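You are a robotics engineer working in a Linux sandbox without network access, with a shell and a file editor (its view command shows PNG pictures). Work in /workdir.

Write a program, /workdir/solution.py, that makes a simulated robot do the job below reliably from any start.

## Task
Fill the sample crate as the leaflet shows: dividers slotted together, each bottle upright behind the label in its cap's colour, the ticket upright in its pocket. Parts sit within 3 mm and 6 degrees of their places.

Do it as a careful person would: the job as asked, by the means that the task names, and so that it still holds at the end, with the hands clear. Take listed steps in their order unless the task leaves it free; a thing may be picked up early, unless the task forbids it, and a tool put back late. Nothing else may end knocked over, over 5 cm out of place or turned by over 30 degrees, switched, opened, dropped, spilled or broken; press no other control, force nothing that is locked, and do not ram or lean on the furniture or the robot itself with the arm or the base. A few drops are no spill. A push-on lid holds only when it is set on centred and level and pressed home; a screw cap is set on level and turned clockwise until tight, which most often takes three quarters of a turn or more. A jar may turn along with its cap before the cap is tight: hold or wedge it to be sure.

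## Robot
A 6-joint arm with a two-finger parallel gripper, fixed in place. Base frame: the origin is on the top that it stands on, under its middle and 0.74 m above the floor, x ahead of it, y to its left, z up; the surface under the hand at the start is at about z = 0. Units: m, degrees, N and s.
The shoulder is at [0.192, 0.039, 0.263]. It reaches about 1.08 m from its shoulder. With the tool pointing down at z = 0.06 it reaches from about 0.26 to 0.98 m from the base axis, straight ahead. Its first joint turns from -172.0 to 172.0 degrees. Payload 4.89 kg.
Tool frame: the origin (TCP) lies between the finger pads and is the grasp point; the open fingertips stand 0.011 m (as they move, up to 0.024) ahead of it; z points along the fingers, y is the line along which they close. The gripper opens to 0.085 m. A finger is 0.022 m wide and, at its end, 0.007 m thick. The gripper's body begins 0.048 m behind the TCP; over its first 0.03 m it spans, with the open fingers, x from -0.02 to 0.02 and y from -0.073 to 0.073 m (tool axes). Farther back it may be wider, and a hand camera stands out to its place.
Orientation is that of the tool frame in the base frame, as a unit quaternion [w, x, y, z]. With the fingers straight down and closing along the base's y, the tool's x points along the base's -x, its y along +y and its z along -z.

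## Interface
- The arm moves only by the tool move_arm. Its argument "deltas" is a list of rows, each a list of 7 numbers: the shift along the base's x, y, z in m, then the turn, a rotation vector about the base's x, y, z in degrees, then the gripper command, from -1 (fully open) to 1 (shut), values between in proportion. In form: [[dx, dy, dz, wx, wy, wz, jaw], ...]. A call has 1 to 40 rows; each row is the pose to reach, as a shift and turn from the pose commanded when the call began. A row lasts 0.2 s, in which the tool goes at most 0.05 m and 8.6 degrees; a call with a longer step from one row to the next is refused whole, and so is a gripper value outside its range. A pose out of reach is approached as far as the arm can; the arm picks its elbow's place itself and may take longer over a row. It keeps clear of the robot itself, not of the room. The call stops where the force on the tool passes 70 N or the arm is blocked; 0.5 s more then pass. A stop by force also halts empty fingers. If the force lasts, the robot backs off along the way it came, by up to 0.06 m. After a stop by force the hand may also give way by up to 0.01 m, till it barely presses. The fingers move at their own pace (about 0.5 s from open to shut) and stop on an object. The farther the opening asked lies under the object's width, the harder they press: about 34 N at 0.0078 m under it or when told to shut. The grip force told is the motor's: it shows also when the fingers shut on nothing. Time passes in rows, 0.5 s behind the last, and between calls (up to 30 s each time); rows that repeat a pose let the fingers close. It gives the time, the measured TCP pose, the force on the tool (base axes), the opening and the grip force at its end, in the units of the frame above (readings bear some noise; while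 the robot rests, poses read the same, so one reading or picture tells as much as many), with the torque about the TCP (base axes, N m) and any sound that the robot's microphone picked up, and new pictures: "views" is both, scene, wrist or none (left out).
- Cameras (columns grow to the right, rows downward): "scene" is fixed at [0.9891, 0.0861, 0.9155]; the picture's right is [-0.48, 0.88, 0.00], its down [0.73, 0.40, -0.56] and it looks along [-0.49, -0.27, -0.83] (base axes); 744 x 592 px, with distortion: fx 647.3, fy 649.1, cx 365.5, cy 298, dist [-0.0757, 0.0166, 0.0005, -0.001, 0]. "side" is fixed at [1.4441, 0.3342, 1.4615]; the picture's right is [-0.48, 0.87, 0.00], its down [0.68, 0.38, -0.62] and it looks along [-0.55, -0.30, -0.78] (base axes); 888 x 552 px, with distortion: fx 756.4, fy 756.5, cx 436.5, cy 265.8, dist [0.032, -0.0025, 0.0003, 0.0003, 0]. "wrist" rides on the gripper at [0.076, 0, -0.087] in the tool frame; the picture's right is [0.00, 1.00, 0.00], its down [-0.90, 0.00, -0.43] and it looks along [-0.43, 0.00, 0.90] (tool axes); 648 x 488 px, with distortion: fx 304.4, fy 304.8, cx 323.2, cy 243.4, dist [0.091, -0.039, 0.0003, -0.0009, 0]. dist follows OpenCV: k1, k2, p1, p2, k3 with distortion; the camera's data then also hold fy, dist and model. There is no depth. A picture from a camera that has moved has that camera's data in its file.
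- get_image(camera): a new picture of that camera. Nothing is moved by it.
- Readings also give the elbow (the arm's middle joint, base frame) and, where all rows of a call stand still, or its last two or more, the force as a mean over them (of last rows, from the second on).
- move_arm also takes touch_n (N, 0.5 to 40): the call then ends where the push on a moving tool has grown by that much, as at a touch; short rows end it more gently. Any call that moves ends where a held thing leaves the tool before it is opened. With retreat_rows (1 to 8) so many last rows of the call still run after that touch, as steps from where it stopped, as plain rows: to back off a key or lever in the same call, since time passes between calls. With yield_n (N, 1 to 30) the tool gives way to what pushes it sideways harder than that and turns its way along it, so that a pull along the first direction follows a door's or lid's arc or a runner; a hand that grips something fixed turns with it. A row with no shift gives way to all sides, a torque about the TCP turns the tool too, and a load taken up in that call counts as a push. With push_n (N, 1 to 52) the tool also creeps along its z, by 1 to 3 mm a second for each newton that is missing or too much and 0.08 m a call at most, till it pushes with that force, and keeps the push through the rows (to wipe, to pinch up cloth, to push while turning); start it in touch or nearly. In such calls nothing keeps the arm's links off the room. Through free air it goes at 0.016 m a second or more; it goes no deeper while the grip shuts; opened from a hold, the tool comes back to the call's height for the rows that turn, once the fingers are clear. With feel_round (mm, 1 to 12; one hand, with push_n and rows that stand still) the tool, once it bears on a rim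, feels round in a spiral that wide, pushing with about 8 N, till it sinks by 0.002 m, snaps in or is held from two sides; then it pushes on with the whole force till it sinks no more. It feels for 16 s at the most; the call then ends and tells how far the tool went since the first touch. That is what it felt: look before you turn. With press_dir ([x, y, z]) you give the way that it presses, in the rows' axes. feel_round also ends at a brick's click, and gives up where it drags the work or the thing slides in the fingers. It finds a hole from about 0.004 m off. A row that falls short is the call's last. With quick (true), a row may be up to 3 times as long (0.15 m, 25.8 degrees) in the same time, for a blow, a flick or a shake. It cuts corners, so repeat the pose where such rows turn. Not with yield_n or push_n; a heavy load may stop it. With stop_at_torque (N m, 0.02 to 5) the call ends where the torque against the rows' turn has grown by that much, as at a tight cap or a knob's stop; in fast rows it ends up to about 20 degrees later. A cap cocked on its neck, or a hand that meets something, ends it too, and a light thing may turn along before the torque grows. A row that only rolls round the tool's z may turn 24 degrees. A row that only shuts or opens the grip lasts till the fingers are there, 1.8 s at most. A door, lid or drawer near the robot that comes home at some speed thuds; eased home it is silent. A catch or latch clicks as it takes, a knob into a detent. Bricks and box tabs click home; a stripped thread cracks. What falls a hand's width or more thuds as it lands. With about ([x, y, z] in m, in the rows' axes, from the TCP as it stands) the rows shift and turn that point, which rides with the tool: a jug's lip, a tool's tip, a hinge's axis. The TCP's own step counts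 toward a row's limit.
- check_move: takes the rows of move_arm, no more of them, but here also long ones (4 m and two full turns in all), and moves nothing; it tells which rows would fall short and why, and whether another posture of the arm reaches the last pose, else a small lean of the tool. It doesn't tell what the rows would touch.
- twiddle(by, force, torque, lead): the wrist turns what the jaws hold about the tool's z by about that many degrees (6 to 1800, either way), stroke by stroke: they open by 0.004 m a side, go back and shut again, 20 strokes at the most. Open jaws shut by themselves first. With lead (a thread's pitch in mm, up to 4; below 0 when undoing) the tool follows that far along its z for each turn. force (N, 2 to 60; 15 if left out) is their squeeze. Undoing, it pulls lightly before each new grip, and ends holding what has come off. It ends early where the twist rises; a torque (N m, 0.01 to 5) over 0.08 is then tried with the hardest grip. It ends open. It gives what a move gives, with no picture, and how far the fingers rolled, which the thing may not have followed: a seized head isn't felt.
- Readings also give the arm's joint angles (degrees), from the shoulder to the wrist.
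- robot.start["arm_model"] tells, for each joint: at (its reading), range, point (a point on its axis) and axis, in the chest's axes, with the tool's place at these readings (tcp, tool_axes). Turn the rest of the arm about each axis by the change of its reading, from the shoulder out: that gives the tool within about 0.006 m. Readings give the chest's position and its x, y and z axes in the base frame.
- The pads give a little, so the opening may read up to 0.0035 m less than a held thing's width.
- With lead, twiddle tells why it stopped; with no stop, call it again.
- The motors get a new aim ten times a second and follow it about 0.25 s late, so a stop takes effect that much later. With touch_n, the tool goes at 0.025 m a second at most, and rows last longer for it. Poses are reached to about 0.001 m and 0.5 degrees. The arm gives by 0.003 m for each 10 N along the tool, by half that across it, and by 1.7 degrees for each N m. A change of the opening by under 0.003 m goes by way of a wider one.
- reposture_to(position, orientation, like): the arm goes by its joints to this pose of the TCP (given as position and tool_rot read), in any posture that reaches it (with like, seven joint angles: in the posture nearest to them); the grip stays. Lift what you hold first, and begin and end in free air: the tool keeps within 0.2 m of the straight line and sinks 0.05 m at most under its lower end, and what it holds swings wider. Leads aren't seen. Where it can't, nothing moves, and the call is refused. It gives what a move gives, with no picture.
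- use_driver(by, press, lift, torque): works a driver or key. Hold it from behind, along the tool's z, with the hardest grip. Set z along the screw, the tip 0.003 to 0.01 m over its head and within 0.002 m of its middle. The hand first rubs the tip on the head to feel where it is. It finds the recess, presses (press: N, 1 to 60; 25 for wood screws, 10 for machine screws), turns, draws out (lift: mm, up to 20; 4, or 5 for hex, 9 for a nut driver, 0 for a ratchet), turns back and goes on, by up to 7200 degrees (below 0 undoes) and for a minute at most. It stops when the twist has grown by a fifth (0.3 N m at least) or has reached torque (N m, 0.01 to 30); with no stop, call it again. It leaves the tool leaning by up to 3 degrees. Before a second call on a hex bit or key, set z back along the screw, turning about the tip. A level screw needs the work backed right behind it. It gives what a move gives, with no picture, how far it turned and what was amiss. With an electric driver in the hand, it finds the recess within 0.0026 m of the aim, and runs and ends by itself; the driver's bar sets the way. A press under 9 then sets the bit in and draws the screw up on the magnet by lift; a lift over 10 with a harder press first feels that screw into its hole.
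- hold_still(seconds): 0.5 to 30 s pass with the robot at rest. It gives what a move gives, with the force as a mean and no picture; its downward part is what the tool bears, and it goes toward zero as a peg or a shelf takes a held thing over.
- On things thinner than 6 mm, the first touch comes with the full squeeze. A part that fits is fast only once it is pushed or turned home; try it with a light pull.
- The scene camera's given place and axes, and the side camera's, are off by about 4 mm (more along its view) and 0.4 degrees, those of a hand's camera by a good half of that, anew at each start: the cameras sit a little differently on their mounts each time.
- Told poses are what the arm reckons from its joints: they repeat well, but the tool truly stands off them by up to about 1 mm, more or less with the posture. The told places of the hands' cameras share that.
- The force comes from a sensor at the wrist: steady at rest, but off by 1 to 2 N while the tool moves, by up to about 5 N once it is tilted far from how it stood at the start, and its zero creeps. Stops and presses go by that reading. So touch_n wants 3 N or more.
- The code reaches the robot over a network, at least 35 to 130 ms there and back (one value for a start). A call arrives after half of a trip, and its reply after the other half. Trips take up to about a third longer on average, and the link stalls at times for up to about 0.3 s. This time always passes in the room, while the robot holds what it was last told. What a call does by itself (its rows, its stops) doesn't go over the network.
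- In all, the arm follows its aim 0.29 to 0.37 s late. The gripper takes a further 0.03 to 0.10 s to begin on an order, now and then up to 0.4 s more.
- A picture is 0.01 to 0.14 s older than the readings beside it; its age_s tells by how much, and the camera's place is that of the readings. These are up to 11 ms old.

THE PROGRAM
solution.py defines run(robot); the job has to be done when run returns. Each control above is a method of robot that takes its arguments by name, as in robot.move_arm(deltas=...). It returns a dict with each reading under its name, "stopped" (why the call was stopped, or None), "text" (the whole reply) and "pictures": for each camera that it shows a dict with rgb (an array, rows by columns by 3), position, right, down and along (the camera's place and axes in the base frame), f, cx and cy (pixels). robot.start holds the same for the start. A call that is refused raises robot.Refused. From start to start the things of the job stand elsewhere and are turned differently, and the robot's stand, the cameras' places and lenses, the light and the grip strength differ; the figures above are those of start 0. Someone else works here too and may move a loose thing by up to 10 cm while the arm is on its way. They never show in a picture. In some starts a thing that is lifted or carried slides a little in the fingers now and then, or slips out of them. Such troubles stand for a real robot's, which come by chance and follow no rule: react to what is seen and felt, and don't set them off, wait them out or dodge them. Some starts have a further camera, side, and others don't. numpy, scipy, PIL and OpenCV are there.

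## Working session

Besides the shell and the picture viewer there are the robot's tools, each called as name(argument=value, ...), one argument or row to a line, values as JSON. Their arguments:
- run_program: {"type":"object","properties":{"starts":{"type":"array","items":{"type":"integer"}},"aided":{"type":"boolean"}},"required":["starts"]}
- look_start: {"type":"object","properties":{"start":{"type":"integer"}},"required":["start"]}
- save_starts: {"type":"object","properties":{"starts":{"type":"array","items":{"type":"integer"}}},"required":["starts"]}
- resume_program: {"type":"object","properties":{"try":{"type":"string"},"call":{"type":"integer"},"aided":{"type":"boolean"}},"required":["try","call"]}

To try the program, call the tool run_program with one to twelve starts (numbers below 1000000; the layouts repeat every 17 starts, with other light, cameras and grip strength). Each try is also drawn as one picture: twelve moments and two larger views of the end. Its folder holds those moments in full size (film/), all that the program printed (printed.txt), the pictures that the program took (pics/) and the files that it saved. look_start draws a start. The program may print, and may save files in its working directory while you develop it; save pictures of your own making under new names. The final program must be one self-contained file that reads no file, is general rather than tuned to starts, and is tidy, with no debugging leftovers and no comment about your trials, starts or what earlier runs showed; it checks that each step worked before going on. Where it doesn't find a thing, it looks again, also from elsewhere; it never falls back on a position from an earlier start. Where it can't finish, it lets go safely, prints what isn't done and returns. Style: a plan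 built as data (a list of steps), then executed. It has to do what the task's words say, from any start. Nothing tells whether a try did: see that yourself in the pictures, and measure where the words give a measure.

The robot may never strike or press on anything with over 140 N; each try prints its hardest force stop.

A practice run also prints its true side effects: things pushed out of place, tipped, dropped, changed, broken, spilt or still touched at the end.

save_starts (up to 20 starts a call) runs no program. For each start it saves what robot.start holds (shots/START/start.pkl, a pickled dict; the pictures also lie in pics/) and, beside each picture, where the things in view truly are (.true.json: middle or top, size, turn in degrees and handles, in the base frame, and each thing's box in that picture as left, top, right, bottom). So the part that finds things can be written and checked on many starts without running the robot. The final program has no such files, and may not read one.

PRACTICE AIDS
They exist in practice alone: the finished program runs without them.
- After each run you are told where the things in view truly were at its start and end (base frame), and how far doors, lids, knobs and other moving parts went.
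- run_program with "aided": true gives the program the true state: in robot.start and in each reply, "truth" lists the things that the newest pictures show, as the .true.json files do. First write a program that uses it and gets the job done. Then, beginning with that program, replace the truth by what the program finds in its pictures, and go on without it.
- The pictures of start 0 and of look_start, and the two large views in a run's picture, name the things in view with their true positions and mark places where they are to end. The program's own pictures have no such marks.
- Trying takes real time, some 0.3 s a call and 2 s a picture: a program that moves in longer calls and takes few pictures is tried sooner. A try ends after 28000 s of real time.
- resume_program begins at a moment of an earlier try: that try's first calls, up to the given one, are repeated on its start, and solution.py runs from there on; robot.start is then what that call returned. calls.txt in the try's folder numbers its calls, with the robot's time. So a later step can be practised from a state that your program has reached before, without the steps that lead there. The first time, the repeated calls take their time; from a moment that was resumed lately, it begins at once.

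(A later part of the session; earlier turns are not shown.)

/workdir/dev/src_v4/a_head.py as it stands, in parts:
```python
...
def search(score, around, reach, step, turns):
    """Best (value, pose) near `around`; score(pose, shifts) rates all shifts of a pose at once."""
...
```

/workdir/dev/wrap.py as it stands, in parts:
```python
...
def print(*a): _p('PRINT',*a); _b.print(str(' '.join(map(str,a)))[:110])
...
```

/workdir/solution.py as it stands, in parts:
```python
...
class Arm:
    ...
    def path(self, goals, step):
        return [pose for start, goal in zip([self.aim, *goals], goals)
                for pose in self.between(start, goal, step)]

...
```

```bash
cd /workdir && cat src/e_job.py
```

```text
# ---------------------------------------------------------------- the plan


@dataclass(frozen=True)
class Step:
    part: Part
    place: Pose  # of the seated part, in the crate's frame
    turns: tuple  # turns about its upright axis with which it may go in
    entry: float  # height above its seat at which it first meets something
    release: float  # opening that frees it without touching its neighbours
    glide: float = 0.0  # last stretch that it slides by itself, where the fingers have no room


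def make_plan(columns):
    """The leaflet's steps; `columns` gives the column behind the label of each colour."""
    def seated(part, x, y, yaw=0, floor=CRATE_FLOOR):
        return Pose((x, y, floor + part.height), turn(Z, yaw))

    either_way, diagonals = (0, 180), (43, 137, 223, 317)
    return [
        *(Step(LONG, seated(LONG, 0, y), either_way, 0.051, 0.02) for y in (0.0265, -0.0265)),
        *(Step(SHORT, seated(SHORT, x, 0, 90), either_way, 0.062, 0.02) for x in (-0.0285, 0.0285)),
        *(Step(part, seated(part, columns[colour], y), diagonals, 0.062, 0.052)
          for colour, part in BOTTLES.items() for y in ROWS),
        Step(TICKET, seated(TICKET, POCKET_X, 0, 90, POCKET_FLOOR), either_way, 0.038, 0.006, glide=0.017),
    ]


# ---------------------------------------------------------------- carrying it out

SAFE_HEIGHT = 0.35  # the hand is above everything on the bench
CARRY_HEIGHT = 0.21  # a held part is above the bottles
AIM, TOLERANCE = 0.0018, 0.0024  # a part's distance from its place: striven for, and put up with
ATTEMPTS = 6
SURVEY_POSES = [  # side of the crate that the hand faces, and its shift from the crate's middle
    (0, -0.02, 0, 0.16), (1, -0.06, 0.04, 0.26), (1, 0, -0.03, 0.17),
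    (2, -0.02, 0, 0.16), (3, 0, 0.03, 0.17), (3, -0.06, -0.04, 0.26),
]
LYING = Pose().moved(BOTTLE_HEIGHT / 2, lean=90)  # a lying bottle's frame, seen from its middle
NUDGES = 0.0015 * np.array([(0, 0), (0, 0), (1, 0), (-1, 0), (0, 1), (0, -1), (2, 0), (-2, 0)])


class Job:
    """Knows where things stand and carries out the steps of the plan."""

    def __init__(self, robot):
        self.arm = Arm(robot)
        self.eyes = Eyes(self.arm)
        self.crate = self.leaflet = None
        self.rack = None  # (view, point in it) where plates were last seen
        self.bottles = []  # (colour, top) of those that stand on the bench
        self.part = self.held = self.source = None  # what is held, its pose in the hand, where it stood

    # ------------------------------------------------------------ finding the crate

    def survey(self):
        """Finds crate, leaflet and bottles and calibrates the cameras; gives the labels' columns."""
        views = self.measure_crate()
        fixed = [self.align(name) for name in self.eyes.fixed]
        rating, self.leaflet = find_leaflet(fixed, self.crate)
        if rating < 0.5:
            _, self.leaflet = find_leaflet(fixed + views, self.crate)
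        self.note_bottles(fixed, self.crate.p)
        return read_labels(max(views, key=lambda view: label_strength(view, self.crate)), self.crate)

    def measure_crate(self):
        """Measures the crate and the wrist camera's mount in views from all sides; gives those views."""
        arm, eyes = self.arm, self.eyes
        for rise in (0, 0.015, 0.03):
            crate, views = self.find_crate(), []
            hands = sorted((crate.moved(yaw=90 * k) for k in range(4)), key=arm.roll)
            hands = [hand.moved(yaw=arm.roll(hand) - np.clip(arm.roll(hand), -150, 150)) for hand in hands]
            with suppress(Setback):
                for side, x, y, z in SURVEY_POSES:
                    arm.move(hands[side].moved(x, y, z + rise))
                    views.append(eyes.look())
                self.crate, eyes.mounts["wrist"] = calibrate(views, crate)
                return views
        raise Setback("the crate cannot be measured")

    def align(self, name):
        """Corrects a fixed camera's colours and place by the crate in its first picture; gives that view."""
        eyes, picture = self.eyes, self.arm.robot.start["pictures"][name]
        eyes.bench[name] = bench_colour(View(picture), self.crate.p)
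        view = eyes.view(name, picture)
        rating, seen = search(rim_score(view), self.crate, 0.035, 0.001, [0])
        if rating > 0.6:
            eyes.mounts[name] = Pose((self.crate.p - seen.p) @ view.told.R)
        return eyes.view(name, picture)

    def crate_spots(self):
        """Places to look for the crate: where the fixed cameras see it, then all round the arm."""
        for name in self.eyes.fixed:
            yield from (crate.p for crate in find_crates(self.eyes.look(name)))
        for bearing in range(-70, 51, 20):
            yield self.arm.axis + turn(Z, bearing) @ (0.55 * X)

    def find_crate(self):
        arm = self.arm
        arm.rise(SAFE_HEIGHT)
        for spot in self.crate_spots():
            with suppress(Setback):
                arm.swing_to(at_height(spot, SAFE_HEIGHT))
                view = self.eyes.look()
                for crate in find_crates(view):
                    self.eyes.bench["wrist"] = bench_colour(view, crate.p)
                    arm.move(arm.facing_out(at_height(crate.p, SAFE_HEIGHT)))
                    return crate
        raise Setback("the crate is not to be seen")

    # ------------------------------------------------------------ moving about

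    def travel(self, goal, gap=None):
        """Goes to a pose by way of the carrying height, keeping in front of the leaflet."""
        start, finish = (pose.at_height(max(CARRY_HEIGHT, pose.p[2])) for pose in (self.arm.aim, goal))
        detour = []
        for end in (start, finish):
            x, y, z = self.leaflet.inverse()(end.p)
            if y > -0.02 and apart(start.p, finish.p) > 0.1:
                detour.append(Pose(self.leaflet((x, -0.03, z)), end.R))
        self.arm.move(start, *detour, finish, goal, gap=gap)

    def clearance(self, points, but=None):
        """Least distance of points from the bench, the leaflet, the crate and the bottles except one."""
        x, y, z = self.leaflet.inverse()(points).T
        slope = np.radians(LEAFLET_SLOPE)
        leaflet = np.max([abs(x) - LEAFLET_WIDTH / 2, z * np.cos(slope) - y * np.sin(slope),
                          z - LEAFLET_HEIGHT * np.sin(slope)], axis=0) - 0.012
        x, y, z = self.crate.inverse()(points).T
        crate = np.max([abs(x) - 0.097, abs(y) - 0.084, z - 0.095], axis=0)
        bottles = [np.maximum(apart(points, top) - BODY_RADIUS, z - top[2])
                   for _, top in self.bottles if but is None or apart(top, but) > 0.03]
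        return np.min([z, leaflet, crate, *bottles])

    def in_crate(self, point):
        return (abs(self.crate.inverse()(point)[:2]) < np.add(CRATE_INSIDE, 0.016)).all()

    def on_bench(self, point):
        """Whether a point is in the working space: outside the crate and not behind the leaflet."""
        x, y, _ = self.leaflet.inverse()(point)
        return not self.in_crate(point) and y < (0.03 if abs(x) < LEAFLET_WIDTH / 2 else 0.18)

    def search_views(self):
        """Views of the bench: from the fixed cameras, then also from the hand at several places."""
        yield from map(self.eyes.look, self.eyes.fixed)
        for x, y in [(-0.22, -0.05), (0.1, -0.2), (0.34, -0.1), (0.24, 0.04)]:
            hand = self.arm.facing_out(self.crate((x, y, SAFE_HEIGHT)))
            if self.arm.reaches(hand):
                self.travel(hand, gap=FULL_GAP)
                yield from map(self.eyes.look, ["wrist", *self.eyes.fixed])

    def spare_spot(self):
        """A place in front of the crate where the bench is seen to be bare."""
        view = self.eyes.look(self.eyes.fixed[0])
        bare = cap_masks(view)["white"] * (view.light > 0.3)

        def merit(spot):
            return (min(self.clearance(spot[None]), 0.08) - self.arm.strain(Pose(spot))
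                    + 0.2 * view.sample(bare, at_height(spot, 0.02) + square(0.06, 0.01)).mean()
                    + 0.2 * min(apart(spot, self.source.p), 0.2) - 0.05 * apart(spot, self.crate.p))

        spots = self.crate(lattice(span(0.15, 0.03), [-0.17, -0.2, -0.23], 0.08))
        return at_height(max(spots, key=merit), 0)

    # ------------------------------------------------------------ fetching plates

    def plates_in_rack(self, part):
        view, spot = self.rack
        return [plate for plate in find_plates(view, part, spot) if self.on_bench(plate.p)]

    def plate_sightings(self, part):
        """Standing plates of one kind: where they were last seen, then from ever wider searches."""
        if self.rack:
            yield from self.plates_in_rack(part)
        for view in self.search_views():
            for spot in filter(self.on_bench, card_patches(view, part, self.crate.p)):
                hand = Pose(at_height(spot, CARRY_HEIGHT), self.crate.R)
                hand = self.arm.easiest([hand, hand.moved(yaw=180)])
                if self.arm.reaches(hand):
                    self.travel(hand, gap=FULL_GAP)
                    self.rack = (self.eyes.look(), spot)
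                    yield from self.plates_in_rack(part)
                    break

    def fetch_plate(self, part):
        for plate in self.plate_sightings(part):
            plate = self.arm.easiest([plate, plate.moved(yaw=180)])
            self.travel(plate.moved(part.length / 2 - 0.008 - CAMERA_X, 0, 0.06), gap=0.03)
            plate = measure_plate(self.eyes.look(), part, plate)
            if plate:
                self.pick(part, plate, plate.raised(part.grip), 0.015)
                if part in DIVIDERS:
                    self.secure(plate)
                return
        raise Setback(f"no standing {part.name} is to be seen")

    # ------------------------------------------------------------ fetching bottles

    def note_bottles(self, views, centre, reach=0.6):
        """Adds the standing bottles in these views to the known ones."""
        for view in views:
            for colour, top in find_bottles(view, centre, reach, 0.62 if reach < 0.15 else 0.78):
                if self.on_bench(top):
                    self.forget_bottle(top)
                    self.bottles.append((colour, top))

    def forget_bottle(self, top):
        self.bottles = [known for known in self.bottles if apart(known[1], top) > 0.04]

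    def known_bottle(self, colour, point):
        """Top of the known bottle of this colour that is nearest to a point, or None."""
        tops = [top for name, top in self.bottles if name == colour]
        return min(tops, key=lambda top: apart(top, point), default=None)

    def lying_bottle(self, part, view, centre, reach):
        lying = find_lying_bottle(view, part.colour, centre, reach, [top for _, top in self.bottles])
        return lying if lying and self.on_bench(lying.p) else None

    def seek_bottle(self, part):
        """Looks around till a bottle of this kind is known to stand; one that lies is stood up."""
        for view in self.search_views():
            self.note_bottles([view], self.crate.p)
            if self.known_bottle(part.colour, self.crate.p) is not None:
                return
            lying = self.lying_bottle(part, view, self.crate.p, 0.65)
            if lying and self.stand_up(part, lying.p):
                return
        raise Setback(f"no {part.name} is to be seen")

    def best_grasp(self, hands, gaps, top=None):
        """(hand, opening) out of these: clear of other things, in reach, and as upright as can be."""
        arm, options, refused = self.arm, [], []
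        for gap in gaps:
            points = hand_points(gap)
            for hand in hands:
                room = min(self.clearance(hand.raised(rise)(points), but=top) for rise in (0, 0.04))
                if room > 0.001 and abs(arm.roll(hand)) < MAX_ROLL:
                    cost = (hand.tilt + 1000 * arm.strain(hand) - 1200 * min(room, 0.01) - 800 * gap
                            + abs(arm.roll(hand) - arm.roll(arm.aim)) / 50)
                    options.append((cost, hand, gap))
        for _, hand, gap in sorted(options, key=lambda option: option[0]):
            wrist = hand(WRIST_Z * Z)
            if sum(norm(wrist - other) < 0.02 for other in refused) < 3:
                if arm.reaches(hand.at_height(CARRY_HEIGHT), hand.raised(0.05), hand.raised(-0.005)):
                    return hand, gap
                refused.append(wrist)
        raise Setback("the hand cannot get at a bottle")

    def hands_at(self, point):
        """Upright and leaning hands at a point, turned every way."""
        return [Pose(point).moved(yaw=yaw, lean=lean) for lean in span(50, 10) for yaw in range(0, 360, 15)]

    def fetch_bottle(self, part, top):
        """Picks the bottle nearest to `top` by its cap; one that needs a leaning hand is brought nearer."""
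        for _ in range(10):
            if self.known_bottle(part.colour, top) is None:
                self.seek_bottle(part)
            top = self.known_bottle(part.colour, top)
            self.forget_bottle(top)
            hand, gap = self.best_grasp(self.hands_at(top + part.grip * Z), (0.062, 0.052), top)
            self.travel(hand.raised(0.06), gap=gap)
            seen = self.confirm_bottle(part, top, 0.015)
            if seen is not None and self.clearance(hand(hand_points(gap)) + seen - top, but=seen) > 0:
                self.arm.move(Pose(seen, hand.R).raised(part.grip + 0.03), step=0.02)
                seen = self.confirm_bottle(part, seen, 0.004)
                if seen is not None:
                    self.forget_bottle(seen)
                    self.pick(part, Pose(seen).moved(yaw=hand.yaw), Pose(seen, hand.R).raised(part.grip), gap)
                    if hand.tilt < 1:
                        return
                    top = self.set_down()
                    continue
            self.look_around()
        raise Setback(f"no {part.name} stays where it was seen")

    def confirm_bottle(self, part, top, tolerance):
        """Exact top of the bottle that should stand at `top`, or None; notes its neighbours."""
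        view = self.eyes.look()
        self.note_bottles([view], top, 0.1)
        seen = cap_at(view, part.colour, top, 0.03, 0.5)
        return seen if seen is not None and apart(seen, top) < tolerance else None

    def look_around(self):
        """Rises, turns the hand for a fresh view and takes note of where the bottles stand now."""
        arm = self.arm
        arm.rise(CARRY_HEIGHT)
        with suppress(Setback):
            if arm.aim.tilt < 1:
                arm.move(arm.aim.moved(yaw=arm.roll(arm.aim) - wrap(arm.roll(arm.aim) + 70, 300)))
        self.note_bottles(map(self.eyes.look, self.eyes.fixed), self.crate.p)
        self.note_bottles([self.eyes.look()], arm.aim.p, 0.14)

    def body_grasp(self, lying):
        """(hand, opening) for a lying bottle, leaning toward its cap if there is room; None if boxed in."""
        for leans in ([(0, 20), (0, 30), (180, -45), (180, -52)], [(0, 0), (180, 0), (0, -20), (180, 20)]):
            with suppress(Setback):
                hands = [lying.moved(0.004, 0, 0.005, yaw, lean) for yaw, lean in leans]
                return self.best_grasp(hands, (0.075, 0.06))
        return None

    def stand_up(self, part, spot):
        """Stands up the bottle that lies at a spot, first making room for the hand; False if none does."""
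        for _ in range(8):
            self.travel(*self.best_grasp(self.hands_at(at_height(spot, 0.14)), [FULL_GAP]))
            view = self.eyes.look()
            self.note_bottles([view], spot, 0.14)
            lying = self.lying_bottle(part, view, spot, 0.1)
            if lying is None:
                return False
            grasp, spot = self.body_grasp(lying), lying.p
            if grasp:
                hand, gap = grasp
                self.travel(hand.at_height(0.13), gap)
                self.pick(part, lying @ LYING, hand, gap, rise=0.08)
                upright = hand.R[:, 2] @ lying.R[:, 0] > 0.1
                spot = self.set_down(upright)
                if upright:
                    return True
            elif self.bottles:
                colour, top = min(self.bottles, key=lambda bottle: apart(bottle[1], spot))
                self.fetch_bottle(BOTTLES[colour], top)
                self.set_down()
        raise Setback(f"a {part.name} lies where the hand cannot get at it")

    # ------------------------------------------------------------ holding

    def pick(self, part, pose, hand, gap, rise=0.03):
        """Grips a part at `pose`, feeling down to `hand`, and lifts it by `rise`."""
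        arm = self.arm
        arm.move(hand.raised(rise - min(part.grip, 0)), gap=gap, step=0.02)
        if arm.move(hand, touch=6):
            raise Setback("the fingers met something on their way down")
        arm.move(gap=0)
        self.part, self.source = part, pose
        self.held = Pose(arm.pose.inverse()(pose.p) * (1, 0, 1), hand.R.T @ pose.R)
        self.check_grip()
        arm.move(hand.raised(rise), step=0.015)
        self.check_grip()

    def holding(self):
        """Whether the fingers stand as far apart as the picked part is thick."""
        part, gap = self.part, self.arm.gap
        return part is not None and max(0.4 * part.width, part.width - 0.005) < gap < part.width + 0.007

    def check_grip(self):
        if not self.holding():
            raise Setback("it is not in the fingers")

    def hand_for(self, pose):
        """The hand's pose that brings the held part to `pose`."""
        return pose @ self.held.inverse()

    def lower(self, seat, height, touch, step=0.004):
        """Lowers the held part toward `height` above a seat till it touches; gives the height reached."""
        self.arm.move(self.hand_for(seat.raised(height)), step=step, touch=touch)
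        self.check_grip()
        return self.arm.pose(self.held.p)[2] - seat.p[2]

    def touch_down(self, upright=True):
        """Brings the held part onto a free spot of the bench; gives its pose there."""
        arm, spot, points = self.arm, Pose(self.spare_spot(), self.crate.R), hand_points(0.07)
        rest = Pose(self.part.height * Z) if upright else LYING.raised(BODY_RADIUS)
        seats = [spot.moved(yaw=yaw) @ rest for yaw in range(0, 360, 15 if self.part.colour else 180)]
        for seat in sorted(seats, key=lambda seat: arm.effort(self.hand_for(seat))):
            hand = self.hand_for(seat)
            way = [hand.at_height(CARRY_HEIGHT), hand, hand.moved(z=0.05).at_height(CARRY_HEIGHT)]
            if self.clearance(hand(points)) > 0.004 and arm.reaches(*way):
                self.travel(hand.raised(0.05))
                self.lower(seat, -0.02, 5)
                return seat
        raise Setback("there is no room to set it down")

    def set_down(self, upright=True):
        """Puts the held part on a free spot and lets go of it; gives the place of its top."""
        top = self.touch_down(upright).p
        if self.part.colour and upright:
            self.bottles.append((self.part.colour, top))
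        self.release(0.07)
        return top

    def regrip(self, seat):
        """Lets the held divider settle on a seat between loose fingers, grips it anew and lifts it."""
        arm, part = self.arm, self.part
        hand = self.hand_for(seat).at_height(seat.p[2] + part.grip)
        arm.move(gap=part.width + 0.004)
        arm.move(hand, step=0.005)
        arm.move(gap=0)
        self.held = Pose(-part.grip * Z)
        arm.move(hand.raised(0.03), step=0.015)
        self.check_grip()

    def secure(self, seat):
        """Takes a new hold of a divider if it slid down in the fingers as it was lifted off a seat."""
        for _ in range(3):
            if not hangs_low(self.eyes.look(), self.part, self.arm.pose):
                return
            self.lower(seat, -0.003, 4)
            self.regrip(seat)

    def release(self, gap):
        self.arm.move(gap=gap)
        self.part = None
        self.arm.move(self.arm.aim.moved(z=0.05), step=0.015)

    def free_hand(self):
        """Puts down whatever is held, on a free spot or else right below, and lifts the hand clear."""
        arm = self.arm
        with suppress(Setback):
            if self.holding():
                self.set_down()
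        with suppress(Setback):
            if self.part and arm.gap > 0.0008:
                arm.move(arm.aim.at_height(0.04), step=0.005, touch=5)
                self.release(arm.gap + 0.012)
        self.part = None
        arm.rise(CARRY_HEIGHT)

    # ------------------------------------------------------------ placing

    def look_at_load(self):
        """Measures the crate and the held divider in one picture; tells whether the divider was made out."""
        view, hand = self.eyes.look(), self.arm.pose
        self.crate = track_crate(view, self.crate) or self.crate
        pose = divider_in_hand(view, self.part, hand @ self.held)
        if pose:
            self.held = Pose(hand.inverse()(pose.p) * (1, 0, 1), self.held.R)
        return pose is not None

    def seat_of(self, step):
        return self.arm.easiest([self.crate @ step.place.moved(yaw=angle) for angle in step.turns])

    def thread_divider(self, step, seat):
        """Starts a divider in its grooves: one end dips in and moves up to the wall, then the other."""
        corner = Pose((step.part.length / 2, 0, -step.part.height))
        rim = CRATE_RIM - CRATE_FLOOR

        def tipped(x, z, lean):
            return self.hand_for((seat @ corner).moved(x, 0, z, lean=lean) @ corner.inverse())

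        self.arm.move(tipped(-0.002, step.entry + 0.028, 4), step=0.015)
        if self.arm.move(tipped(-0.002, rim - 0.006, 4), step=0.003, touch=4):
            return False
        self.arm.move(tipped(0.0012, rim - 0.006, 4), tipped(0.0012, rim - 0.007, 4),
                      tipped(0.0012, rim - 0.014, 0), tipped(0, rim - 0.016, 0), step=0.001)
        return True

    def push_home(self, step, seat):
        """Lowers the held part into its place; tells whether it was felt to go all the way."""
        if step.part in DIVIDERS:
            if not self.thread_divider(step, seat):
                return False
        else:
            self.arm.move(self.hand_for(seat.raised(step.entry + 0.016)), step=0.015)
        if step.glide:
            return self.lower(seat, step.glide, 4, step=0.002) < step.glide + 0.004
        height = self.lower(seat, -0.005, 8)
        if 0.002 < height < 0.02 and not step.part.colour:
            height = self.lower(seat, -0.005, 15, step=0.002)
        return height < 0.02  # it may have slid this far in the fingers; nothing but the floor is so low

    def insert(self, step):
        """Carries the held part to the crate, tries till it is home, and lets go."""
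        divider = step.part in DIVIDERS
        for x, y in NUDGES * (0.4 if divider else 1):
            hover = step.entry + (0.046 if step.part.colour else 0.034)
            self.travel(self.hand_for(self.seat_of(step).raised(hover)))
            self.check_grip()
            if (not divider or self.look_at_load()) and self.push_home(step, self.seat_of(step).moved(x, y)):
                self.release(step.release)
                return
            if divider:
                seat = self.touch_down()
                self.regrip(seat)
                self.secure(seat)
        raise Setback("it does not go in")

    # ------------------------------------------------------------ checking

    def inspect(self, hand=None):
        """A view of the crate from a pose of the hand, or of all of it from above its front or back."""
        sides = [self.crate.moved(yaw=yaw).moved(-0.01, 0, 0.17) for yaw in (90, 270)]
        self.travel(hand or self.arm.easiest(sides), gap=FULL_GAP)
        view = self.eyes.look()
        self.crate = track_crate(view, self.crate) or self.crate
        return view

    def placement(self, step, view):
        """(pose, distance from its place) of the step's part in the crate; (None, inf) if it is not there."""
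        part, seat = step.part, self.seat_of(step)
        if part.colour:
            top = cap_at(view, part.colour, seat.p, 0.006, 0.6)
            if top is None:
                return None, np.inf
            x, y, _ = (top - seat.p) @ self.crate.R
            return Pose(top, seat.R), max(abs(x), abs(y) - 0.002)  # its cell holds it close along y
        edge = trace_plate(view, part, seat, reach=0.008)
        if edge is None:
            return None, np.inf
        lean = 0.004 if part is TICKET else 0  # the ticket's top may rest to either side
        return seat, max(apart(edge.p, seat.p) - lean, abs(plate_ends(view, part, edge)).max() - 0.002)

    def check(self, step, tolerance, view):
        """(pose of the step's part, whether it sits well); a doubt gets a closer look."""
        pose, error = self.placement(step, view)
        if error >= tolerance:
            view = self.inspect(self.seat_of(step).moved(-0.03).at_height(0.16))
            nearer, error = self.placement(step, view)
            pose = nearer or pose
        return pose, error < tolerance

    def carry_out(self, step, pose=None):
        """Places the step's part, which is at `pose` if it is in the crate, till it is seen to sit well."""
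        part = step.part
        for attempt in range(ATTEMPTS):
            try:
                if pose:
                    pose = pose.raised(step.glide)
                    self.travel(pose.raised(0.07), gap=step.release)
                    self.pick(part, pose, pose.raised(part.grip), step.release)
                elif part.colour:
                    self.fetch_bottle(part, self.crate.p)
                else:
                    self.fetch_plate(part)
                self.insert(step)
            except Setback as trouble:
                print(f"{part.name}: {trouble}")
                self.free_hand()
                self.look_around()
            pose, seated = self.check(step, AIM if attempt < 2 else TOLERANCE, self.inspect())
            if seated:
                return
        raise Setback(f"the {part.name} could not be placed")

    def review(self, plan):
        """Sets right the bottles and the ticket, if later steps have shifted them."""
        loose = [step for step in plan if step.part not in DIVIDERS]
        for _ in range(ATTEMPTS):
            view = self.inspect()
            checks = [(step, *self.check(step, TOLERANCE, view)) for step in loose]
            shifted = [(step, pose) for step, pose, seated in checks if not seated]
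            if not shifted:
                return
            self.carry_out(*shifted[0])
        raise Setback(f"a {shifted[0][0].part.name} does not stay in its place")


def run(robot):
    job, to_do = Job(robot), ["the whole job"]
    try:
        plan = make_plan(job.survey())
        to_do = [step.part.name for step in plan] + ["the last check"]
        for step in plan:
            job.carry_out(step)
            to_do.pop(0)
        job.review(plan)
    except Setback as trouble:
        print(f"Stopped because {trouble}. Not done: {', '.join(to_do)}.")
    finally:
        job.free_hand()
        job.arm.rise(SAFE_HEIGHT)
```

```bash
cd /workdir && cat dev/mk.sh; for d in runs/030_*; do echo $d; grep -E 'PLACEMENT|PUSH_HOME' $d/log.txt | cut -c1-150 | awk '{print}' | head -70 | grep -vE 'err(or)? ?[=:]? ?[01]\.' | head -20; done; head -30 runs/030_start116/log.txt | cut -c1-160
```

```text
cd /workdir; cat src/*.py > solution.py; [ "$1" = clean ] || cat dev/wrap.py $1 >> solution.py; python -c "import ast;ast.parse(open('solution.py').read())"
runs/030_start111
PUSH_HOME ('long divider', True, 0.2)
PLACEMENT ('long divider', 0.1, 'true', '[0.7 0.8 0. ] yaw 0.1 tilt 0')
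PUSH_HOME ('long divider', True, -0.0)
PLACEMENT ('long divider', 0.5, 'true', '[-0.8 -0.3  0. ] yaw 0.0 tilt 0')
PUSH_HOME ('short divider', True, -0.6)
PLACEMENT ('short divider', 0.6, 'true', '[ 0.8 -0.4  0. ] yaw -0.0 tilt 0')
PUSH_HOME ('short divider', True, 4.0)
PLACEMENT ('short divider', 0.3, 'true', '[-0.  -0.7  0. ] yaw 0.1 tilt 0')
PUSH_HOME ('white-capped bottle', True, 0.1)
PLACEMENT ('white-capped bottle', 1.3, 'true', '[2.1 0.  0. ] yaw -2.9 tilt 0')
PUSH_HOME ('white-capped bottle', True, -0.1)
PLACEMENT ('white-capped bottle', 1.0, 'true', '[1.2 1.  0. ] yaw -66.9 tilt 0')
PUSH_HOME ('white-capped bottle', True, 0.1)
PLACEMENT ('white-capped bottle', 0.7, 'true', '[0.3 0.  0. ] yaw -29.0 tilt 0')
PUSH_HOME ('blue-capped bottle', True, 0.1)
PLACEMENT ('blue-capped bottle', 0.0, 'true', '[0. 0. 0.] yaw 78.1 tilt 0')
PUSH_HOME ('blue-capped bottle', True, 0.2)
PLACEMENT ('blue-capped bottle', 1.7, 'true', '[2.  1.2 0. ] yaw -34.9 tilt 0')
PUSH_HOME ('blue-capped bottle', True, 0.1)
PLACEMENT ('blue-capped bottle', 0.7, 'true', '[ 1.3 -1.   0. ] yaw 71.1 tilt 0')
runs/030_start116
PUSH_HOME ('long divider', True, 0.1)
PLACEMENT ('long divider', 0.4, 'true', '[-0.9 -0.1  0. ] yaw 0.1 tilt 0')
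PUSH_HOME ('long divider', True, -0.1)
PLACEMENT ('long divider', 0.1, 'true', '[-0.1  0.1  0. ] yaw 0.1 tilt 0')
PUSH_HOME ('short divider', True, -1.2)
PLACEMENT ('short divider', 0.2, 'true', '[0.6 0.5 0. ] yaw 0.1 tilt 0')
PUSH_HOME ('short divider', True, -0.1)
PLACEMENT ('short divider', 0.0, 'true', '[ 1.  -0.6  0. ] yaw 0.1 tilt 0')
PUSH_HOME ('white-capped bottle', True, 0.7)
PLACEMENT ('white-capped bottle', 0.3, 'true', '[0.  0.6 0. ] yaw 76.1 tilt 0')
PUSH_HOME ('white-capped bottle', True, 0.0)
PLACEMENT ('white-capped bottle', 0.3, 'true', '[-1.1  0.8  0. ] yaw 57.1 tilt 0')
PUSH_HOME ('white-capped bottle', True, -0.0)
PLACEMENT ('white-capped bottle', 0.0, 'true', '[-0.1  0.6  0. ] yaw 78.1 tilt 0')
PUSH_HOME ('blue-capped bottle', True, 0.1)
PLACEMENT ('blue-capped bottle', 0.0, 'true', '[-0.2 -0.4  0. ] yaw -71.9 tilt 0')
PUSH_HOME ('blue-capped bottle', True, 0.0)
PLACEMENT ('blue-capped bottle', 0.7, 'true', '[-0.1  0.7  0. ] yaw -60.9 tilt 0')
PUSH_HOME ('blue-capped bottle', True, -0.0)
PLACEMENT ('blue-capped bottle', 0.3, 'true', '[-0.3 -0.1  0. ] yaw 2.1 tilt 0')
runs/030_start118
PUSH_HOME ('long divider', True, -0.2)
PLACEMENT ('long divider', 0.0, 'true', '[ 0.3 -0.1  0. ] yaw -0.0 tilt 0')
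PUSH_HOME ('long divider', True, 0.1)
PLACEMENT ('long divider', 0.2, 'true', '[-0.3 -0.   0. ] yaw -0.0 tilt 0')
PUSH_HOME ('short divider', True, -1.2)
PLACEMENT ('short divider', 0.3, 'true', '[-0.3  0.8  0. ] yaw 0.0 tilt 0')
PUSH_HOME ('short divider', True, -0.1)
PLACEMENT ('short divider', 0.4, 'true', '[-0.3 -0.1  0. ] yaw -0.0 tilt 0')
PUSH_HOME ('white-capped bottle', True, -0.3)
PLACEMENT ('white-capped bottle', 1.1, 'true', '[-0.8 -1.1  0. ] yaw -40.0 tilt 0')
PUSH_HOME ('white-capped bottle', True, 0.2)
PLACEMENT ('white-capped bottle', 0.9, 'true', '[-0.7 -0.5  0. ] yaw -67.0 tilt 0')
PUSH_HOME ('white-capped bottle', True, -0.1)
PLACEMENT ('white-capped bottle', 0.7, 'true', '[0.3 0.3 0. ] yaw -54.1 tilt 0')
PUSH_HOME ('blue-capped bottle', True, 0.1)
PLACEMENT ('blue-capped bottle', 0.2, 'true', '[-0.   0.4  0. ] yaw 33.0 tilt 0')
PUSH_HOME ('blue-capped bottle', True, 0.0)
PLACEMENT ('blue-capped bottle', 0.0, 'true', '[0.1 1.  0. ] yaw 14.0 tilt 0')
PUSH_HOME ('blue-capped bottle', True, 0.1)
PLACEMENT ('blue-capped bottle', 0.2, 'true', '[0.1 0.3 0. ] yaw 41.0 tilt 0')
runs/030_start388207
PUSH_HOME ('long divider', True, -0.3)
PLACEMENT ('long divider', 0.4, 'true', '[-0.2  0.2  0. ] yaw 0.4 tilt 0')
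PUSH_HOME ('long divider', True, 0.1)
PLACEMENT ('long divider', 0.4, 'true', '[ 0.1 -0.   0. ] yaw 0.4 tilt 0')
PUSH_HOME ('short divider', True, 2.9)
PLACEMENT ('short divider', 0.3, 'true', '[-0.2 -0.2  0. ] yaw 0.4 tilt 0')
PUSH_HOME ('short divider', True, 0.2)
PLACEMENT ('short divider', 0.2, 'true', '[ 0.1 -0.6  0. ] yaw 0.3 tilt 0')
PUSH_HOME ('white-capped bottle', True, -0.3)
PLACEMENT ('white-capped bottle', 0.3, 'true', '[-0.3 -0.1  0. ] yaw -10.7 tilt 0')
PUSH_HOME ('white-capped bottle', True, -0.1)
PLACEMENT ('white-capped bottle', 0.7, 'true', '[0.8 0.7 0. ] yaw -67.7 tilt 0')
PUSH_HOME ('white-capped bottle', True, 0.1)
PLACEMENT ('white-capped bottle', 0.6, 'true', '[0.4 1.  0. ] yaw -65.7 tilt 0')
PUSH_HOME ('blue-capped bottle', True, 0.1)
PLACEMENT ('blue-capped bottle', 0.0, 'true', '[-0.4  0.3  0. ] yaw 21.3 tilt 0')
PUSH_HOME ('blue-capped bottle', True, -0.0)
PLACEMENT ('blue-capped bottle', 0.7, 'true', '[0.8 1.4 0. ] yaw 13.3 tilt 0')
PUSH_HOME ('blue-capped bottle', True, 0.3)
PLACEMENT ('blue-capped bottle', 0.4, 'true', '[ 1.2 -0.7  0. ] yaw 70.2 tilt 0')
runs/030_start70419
PUSH_HOME ('long divider', True, 0.2)
PLACEMENT ('long divider', 0.0, 'true', '[-0.2 -0.3 -0. ] yaw 0.1 tilt 0')
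PUSH_HOME ('long divider', True, 0.3)
PLACEMENT ('long divider', 0.4, 'true', '[-0.4  0.3  0. ] yaw 0.1 tilt 0')
PUSH_HOME ('short divider', True, -1.1)
PLACEMENT ('short divider', 0.6, 'true', '[-0.1  0.6  0. ] yaw -0.0 tilt 0')
PUSH_HOME ('short divider', True, 0.0)
PLACEMENT ('short divider', 0.2, 'true', '[-0.7  0.2  0. ] yaw 0.1 tilt 0')
PUSH_HOME ('white-capped bottle', True, -0.3)
PLACEMENT ('white-capped bottle', 1.0, 'true', '[0.5 1.2 0. ] yaw -2.9 tilt 0')
PUSH_HOME ('white-capped bottle', True, -0.2)
PLACEMENT ('white-capped bottle', 2.0, 'true', '[1.6 1.1 0. ] yaw 57.1 tilt 0')
PLACEMENT ('white-capped bottle', 2.0, 'true', '[1.6 1.3 0. ] yaw 57.2 tilt 0')
PUSH_HOME ('white-capped bottle', True, 0.3)
PLACEMENT ('white-capped bottle', 0.6, 'true', '[-0.3  1.1  0. ] yaw 57.2 tilt 0')
PUSH_HOME ('white-capped bottle', True, -0.2)
PLACEMENT ('white-capped bottle', 0.6, 'true', '[-0.2  1.2  0. ] yaw 47.2 tilt 0')
PUSH_HOME ('blue-capped bottle', True, -0.1)
PLACEMENT ('blue-capped bottle', 0.7, 'true', '[0.3 0.2 0. ] yaw -55.8 tilt 0')
PUSH_HOME ('blue-capped bottle', True, -0.1)
  1 0.9 1  [ 0.1849 -0.4401  0.3502] J7 -91.2 0.0852 [0.3, -0.1, -0.7]  
  2 get_image scene {'taken': ''}
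  3 9.8 21  [ 0.5483 -0.2194  0.35  ] J7 -45.9 0.0852 [-0.1, 0.3, 0.3]  
  4 11.7 6  [ 0.6123 -0.2693  0.3501] J7 -0.6 0.0852 [-0.1, 0.4, -0.5]  
  5 get_image wrist {'taken': ''}
  6 16.0 1  [ 0.6008 -0.2764  0.3497] J7 -0.8 0.0852 [-0.3, 0.2, 0.4]  
  7 20.2 17  [ 0.6008 -0.2557  0.1601] J7 -128.4 0.0852 [0.1, 0.1, 0.7]  
  8 get_image wrist {'taken': ''}
  9 23.4 12  [ 0.661  -0.3159  0.2595] J7 -39.2 0.0852 [-0.3, 0.2, -0.2]  
  10 get_image wrist {'taken': ''}
  11 25.1 4  [ 0.6006 -0.2454  0.1704] J7 -37.2 0.0852 [-0.1, 0.0, 0.7]  
  12 get_image wrist {'taken': ''}
  13 28.4 12  [ 0.6011 -0.2962  0.1601] J7 49.0 0.0852 [0.4, 0.1, -0.7]  
  14 get_image wrist {'taken': ''}
  15 31.6 12  [ 0.6006 -0.246   0.17  ] J7 142.5 0.0852 [0.1, -0.2, -0.3]  
  16 get_image wrist {'taken': ''}
  17 33.3 4  [ 0.5409 -0.3158  0.2598] J7 133.0 0.0852 [0.1, -0.3, -0.8]  
  18 get_image wrist {'taken': ''}
SURVEY ({'red': 0.057, 'blue': 0.0, 'white': -0.057}, array([ 1.2,  0.5, -7.9]), array([-0.16, -0.08, -0.25]), '[-0.7  0.3 56. ] yaw 0.1 tilt 0')
  19 get_image scene {'taken': ''}
  20 check_move  {'every row is in reach': ''}
  21 42.7 21  [ 0.8004 -0.2973  0.2162] J7 -8.2 0.0852 [0.4, 0.2, -0.1]  
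  22 44.2 4  [ 0.8396 -0.2948  0.2094] J7 -29.8 0.0852 [-0.5, -0.2, 0.3]  
  23 get_image wrist {'taken': ''}
  24 46.6 5  [ 0.8593 -0.3243  0.1269] J7 -31.3 0.03 [0.1, 0.2, 0.2]  
  25 get_image wrist {'taken': ''}
  26 47.9 2  [ 0.8602 -0.3242  0.097 ] J7 -31.2 0.0148 [0.0, 0.1, -0.1]  
  27 50.2 1 6 [ 0.8605 -0.3242  0.0585] J7 -31.2 0.0148 [0.4, 0.0, 0.2]  
  28 51.3 1  [ 0.8605 -0.3245  0.0586] J7 -30.8 0.0028 [0.3, -1.8, 0.1]  
  29 52.4 2  [ 0.8596 -0.324   0.0877] J7 -30.7 0.0028 [0.6, 0.2, -1.1]  
```

```bash
cd /workdir && for d in runs/030_start116 runs/030_start118 runs/030_start70419 runs/030_start111; do echo $d; grep -nE 'PLACEMENT|PUSH_HOME' $d/log.txt | python -c "
import sys,re
L=sys.stdin.read().splitlines()
for i,l in enumerate(L):
    m=re.search(r\"PLACEMENT \('([^']*)', ([0-9.inf]+)\",l)
    if (m and float(m.group(2))>=1.8) or 'False' in l or ('PUSH' in l and 'ticket' in l): print(l[:120])
"; done
```

```text
runs/030_start116
324:PUSH_HOME ('ticket', True, 16.9)
339:PLACEMENT ('red-capped bottle', 4.4, 'true', '[-4.   1.7  0. ] yaw -9.0 tilt 0')
342:PLACEMENT ('red-capped bottle', 4.0, 'true', '[-3.3  1.8  0. ] yaw -9.0 tilt 0')
runs/030_start118
318:PUSH_HOME ('ticket', False, 30.1)
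322:PUSH_HOME ('ticket', True, 17.4)
337:PLACEMENT ('red-capped bottle', 2.5, 'true', '[-2.5  0.2  0. ] yaw 36.0 tilt 0')
340:PLACEMENT ('red-capped bottle', 2.6, 'true', '[-2.5  0.2  0. ] yaw 36.0 tilt 0')
runs/030_start70419
151:PLACEMENT ('white-capped bottle', 2.0, 'true', '[1.6 1.1 0. ] yaw 57.1 tilt 0')
154:PLACEMENT ('white-capped bottle', 2.0, 'true', '[1.6 1.3 0. ] yaw 57.2 tilt 0')
336:PUSH_HOME ('ticket', True, 16.4)
351:PLACEMENT ('red-capped bottle', 4.6, 'true', '[-4.2  0.3  0. ] yaw 81.2 tilt 0')
354:PLACEMENT ('red-capped bottle', 4.0, 'true', '[-3.6  0.4  0. ] yaw 81.2 tilt 0')
runs/030_start111
345:PUSH_HOME ('ticket', True, 17.4)
360:PLACEMENT ('red-capped bottle', 2.0, 'true', '[-0.9  0.1  0. ] yaw 59.1 tilt 0')
```

```bash
cd /workdir && sed -n 300,345p runs/030_start116/log.txt | cut -c1-150; echo; sed -n 312,337p runs/030_start118/log.txt | cut -c1-150
```

```text
  264 431.2 2  [ 0.2141 -0.2945  0.1218] J7 48.9 0.062 [-0.3, -0.3, 0.1]  
  265 get_image wrist {'taken': ''}
  266 432.3 1  [ 0.2147 -0.2954  0.1217] J7 49.0 0.062 [0.3, 0.0, 0.0]  
  267 434.2 1 6 [ 0.214  -0.295   0.0918] J7 48.9 0.062 [0.1, 0.4, -0.4]  
  268 435.9 1  [ 0.2141 -0.2951  0.0921] J7 48.9 0.0408 [0.5, 0.3, 0.1]  
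  269 437.3 3  [ 0.214  -0.2943  0.1218] J7 48.9 0.0408 [-0.1, 0.1, -0.5]  
  270 441.2 16  [ 0.5419 -0.2209  0.2044] J7 3.9 0.0408 [0.4, -0.1, -0.5]  
  271 442.4 2  [ 0.5419 -0.2212  0.1751] J7 3.9 0.0408 [0.5, 0.4, -0.7]  
  272 447.4 21 8 [ 0.5421 -0.2214  0.0971] J7 3.9 0.0408 [0.3, 0.0, 0.2] stopped in row 21: the force on the tool changed by as much  
PUSH_HOME ('red-capped bottle', True, 0.0)
  273 448.5 1  [ 0.5421 -0.2214  0.097 ] J7 3.9 0.052 [0.4, -0.2, -0.5]  
  274 450.0 4  [ 0.542  -0.2212  0.1469] J7 3.9 0.052 [0.1, 0.2, -1.2]  
  275 452.8 10  [ 0.5983 -0.2844  0.1694] J7 49.6 0.0852 [0.4, -0.4, -1.1]  
  276 get_image wrist {'taken': ''}
PLACEMENT ('red-capped bottle', 0.7, 'true', '[0.  0.7 0. ] yaw 87.0 tilt 0')
  277 457.0 16  [ 0.9122 -0.2078  0.1356] J7 -22.8 0.0304 [0.2, 0.8, -0.3]  
  278 get_image wrist {'taken': ''}
  279 458.4 3  [ 0.8596 -0.2077  0.1129] J7 -24.2 0.0144 [0.5, 0.7, -0.7]  
  280 460.4 1 6 [ 0.8604 -0.2069  0.0828] J7 -23.6 0.0144 [-0.3, 0.9, -1.3]  
  281 461.5 1  [ 0.8607 -0.2063  0.0828] J7 -23.7 0.0016 [0.6, 2.6, -1.0]  
  282 462.8 3  [ 0.8597 -0.207   0.1128] J7 -23.6 0.0016 [0.2, 1.0, -1.4]  
  283 467.0 17  [ 0.509  -0.2746  0.1674] J7 43.9 0.0016 [0.1, 0.4, 0.0]  
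  284 468.1 2  [ 0.508  -0.2752  0.1503] J7 43.7 0.0016 [-0.3, 0.0, -0.3]  
  285 472.6 19 4 [ 0.5086 -0.2751  0.1127] J7 43.8 0.0016 [0.0, 0.1, -0.6]  
PUSH_HOME ('ticket', True, 16.9)
  286 474.2 1  [ 0.5086 -0.275   0.1128] J7 43.8 0.006 [0.1, -0.5, -0.3]  
  287 475.7 4  [ 0.5086 -0.2751  0.163 ] J7 43.8 0.006 [0.2, 0.0, -0.9]  
  288 477.8 7  [ 0.5992 -0.2843  0.1697] J7 49.5 0.0852 [0.2, 0.1, -0.6]  
  289 get_image wrist {'taken': ''}
PLACEMENT ('ticket', -1.6, 'true', '[0.7 0.3 0. ] yaw 0.0 tilt 0')
  290 479.7 5  [ 0.5992 -0.2843  0.1701] J7 49.5 0.0852 [0.6, 0.0, -0.3]  
  291 get_image wrist {'taken': ''}
PLACEMENT ('white-capped bottle', 0.0, 'true', '[-0.1  0.6  0. ] yaw 76.0 tilt 0')
PLACEMENT ('white-capped bottle', 0.3, 'true', '[-1.   0.6  0. ] yaw 57.0 tilt 0')
PLACEMENT ('white-capped bottle', 0.3, 'true', '[0.  0.6 0. ] yaw 78.0 tilt 0')
PLACEMENT ('blue-capped bottle', 0.0, 'true', '[-0.1  0.7  0. ] yaw -72.0 tilt 0')
PLACEMENT ('blue-capped bottle', 0.3, 'true', '[-0.   0.7  0. ] yaw -61.0 tilt 0')
PLACEMENT ('blue-capped bottle', 0.3, 'true', '[ 0.  -0.3  0. ] yaw 2.0 tilt 0')
PLACEMENT ('red-capped bottle', 0.3, 'true', '[-0.1 -0.3  0. ] yaw -2.0 tilt 0')
PLACEMENT ('red-capped bottle', 4.4, 'true', '[-4.   1.7  0. ] yaw -9.0 tilt 0')
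  292 482.5 9  [ 0.5641 -0.2952  0.16  ] J7 -0.5 0.0852 [0.1, 0.6, -0.4]  
  293 get_image wrist {'taken': ''}
PLACEMENT ('red-capped bottle', 4.0, 'true', '[-3.3  1.8  0. ] yaw -9.0 tilt 0')
PLACEMENT ('red-capped bottle', 0.3, 'true', '[0.7 0.8 0. ] yaw 87.0 tilt 0')
PLACEMENT ('ticket', -1.6, 'true', '[ 0.8 -0.4  0. ] yaw 0.0 tilt 0')
  294 484.4 5  [ 0.5469 -0.2752  0.163 ] J7 -0.1 0.0524 [-0.2, 0.8, -0.4]  

  275 448.4 1 6 [ 0.3523 -0.0576  0.0836] J7 6.9 0.0148 [0.2, -0.1, 0.6]  
  276 449.5 1  [ 0.3512 -0.0586  0.0834] J7 7.2 0.0017 [-1.8, -1.9, 1.4]  
  277 450.7 2  [ 0.3526 -0.0578  0.1126] J7 7.0 0.0017 [0.4, -0.3, 0.8]  
  278 454.8 17  [ 0.6486 -0.257   0.1681] J7 -80.7 0.0017 [0.5, -0.4, -0.1]  
  279 455.9 2  [ 0.648  -0.2568  0.15  ] J7 -80.7 0.0017 [0.6, 0.1, 0.7]  
  280 459.4 19 4 [ 0.6485 -0.2569  0.1265] J7 -80.7 0.0017 [-0.1, 0.2, 1.0] stopped in row 15: the force on the tool changed by as much  
PUSH_HOME ('ticket', False, 30.1)
  281 461.4 6  [ 0.6483 -0.2568  0.168 ] J7 -80.6 0.0017 [0.2, 0.5, 0.4]  
  282 462.5 2  [ 0.6479 -0.2565  0.1498] J7 -80.6 0.0017 [0.9, 0.0, 0.1]  
  283 467.0 19 4 [ 0.6481 -0.2565  0.1138] J7 -80.6 0.0017 [-0.6, -0.4, 0.6]  
PUSH_HOME ('ticket', True, 17.4)
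  284 468.5 1  [ 0.6481 -0.2566  0.1139] J7 -80.6 0.0067 [0.0, -0.6, 0.6]  
  285 470.1 4  [ 0.6481 -0.2565  0.1632] J7 -80.6 0.0067 [-0.1, 1.5, 0.5]  
  286 472.2 7  [ 0.591  -0.1858  0.1702] J7 -78.0 0.0853 [0.1, 0.7, 0.6]  
  287 get_image wrist {'taken': ''}
PLACEMENT ('ticket', -0.8, 'true', '[0.2 0.5 0. ] yaw 0.0 tilt 0')
  288 473.8 4  [ 0.5915 -0.1859  0.17  ] J7 -78.0 0.0853 [0.5, 0.1, -0.1]  
  289 get_image wrist {'taken': ''}
PLACEMENT ('white-capped bottle', 1.4, 'true', '[-0.9 -1.1  0. ] yaw -40.0 tilt 0')
PLACEMENT ('white-capped bottle', 0.7, 'true', '[-0.9 -0.4  0. ] yaw -67.0 tilt 0')
PLACEMENT ('white-capped bottle', 0.9, 'true', '[0.5 0.2 0. ] yaw -54.0 tilt 0')
PLACEMENT ('blue-capped bottle', 0.2, 'true', '[0.1 0.3 0. ] yaw 33.0 tilt 0')
PLACEMENT ('blue-capped bottle', 0.0, 'true', '[0.1 1.  0. ] yaw 14.0 tilt 0')
PLACEMENT ('blue-capped bottle', 0.2, 'true', '[0.  0.2 0. ] yaw 41.0 tilt 0')
PLACEMENT ('red-capped bottle', 0.9, 'true', '[-1.  -0.5  0. ] yaw 51.0 tilt 0')
PLACEMENT ('red-capped bottle', 2.5, 'true', '[-2.5  0.2  0. ] yaw 36.0 tilt 0')
```

```bash
cd /workdir && python - <<'E'
import sys; sys.path.append('dev'); from ed import ed
ed('e_job.py','0.038, 0.006, glide=0.017)','0.038, 0.006, glide=0.02)')
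E
sh dev/mk.sh && python dev/lint.py | grep -v 'unused local'; mkdir -p /tmp/sm; cd /tmp/sm && python -c "exec(open('/workdir/solution.py').read())" && echo ok
```

```text
UNDEF top colour
long lines [] 1306
ok
```

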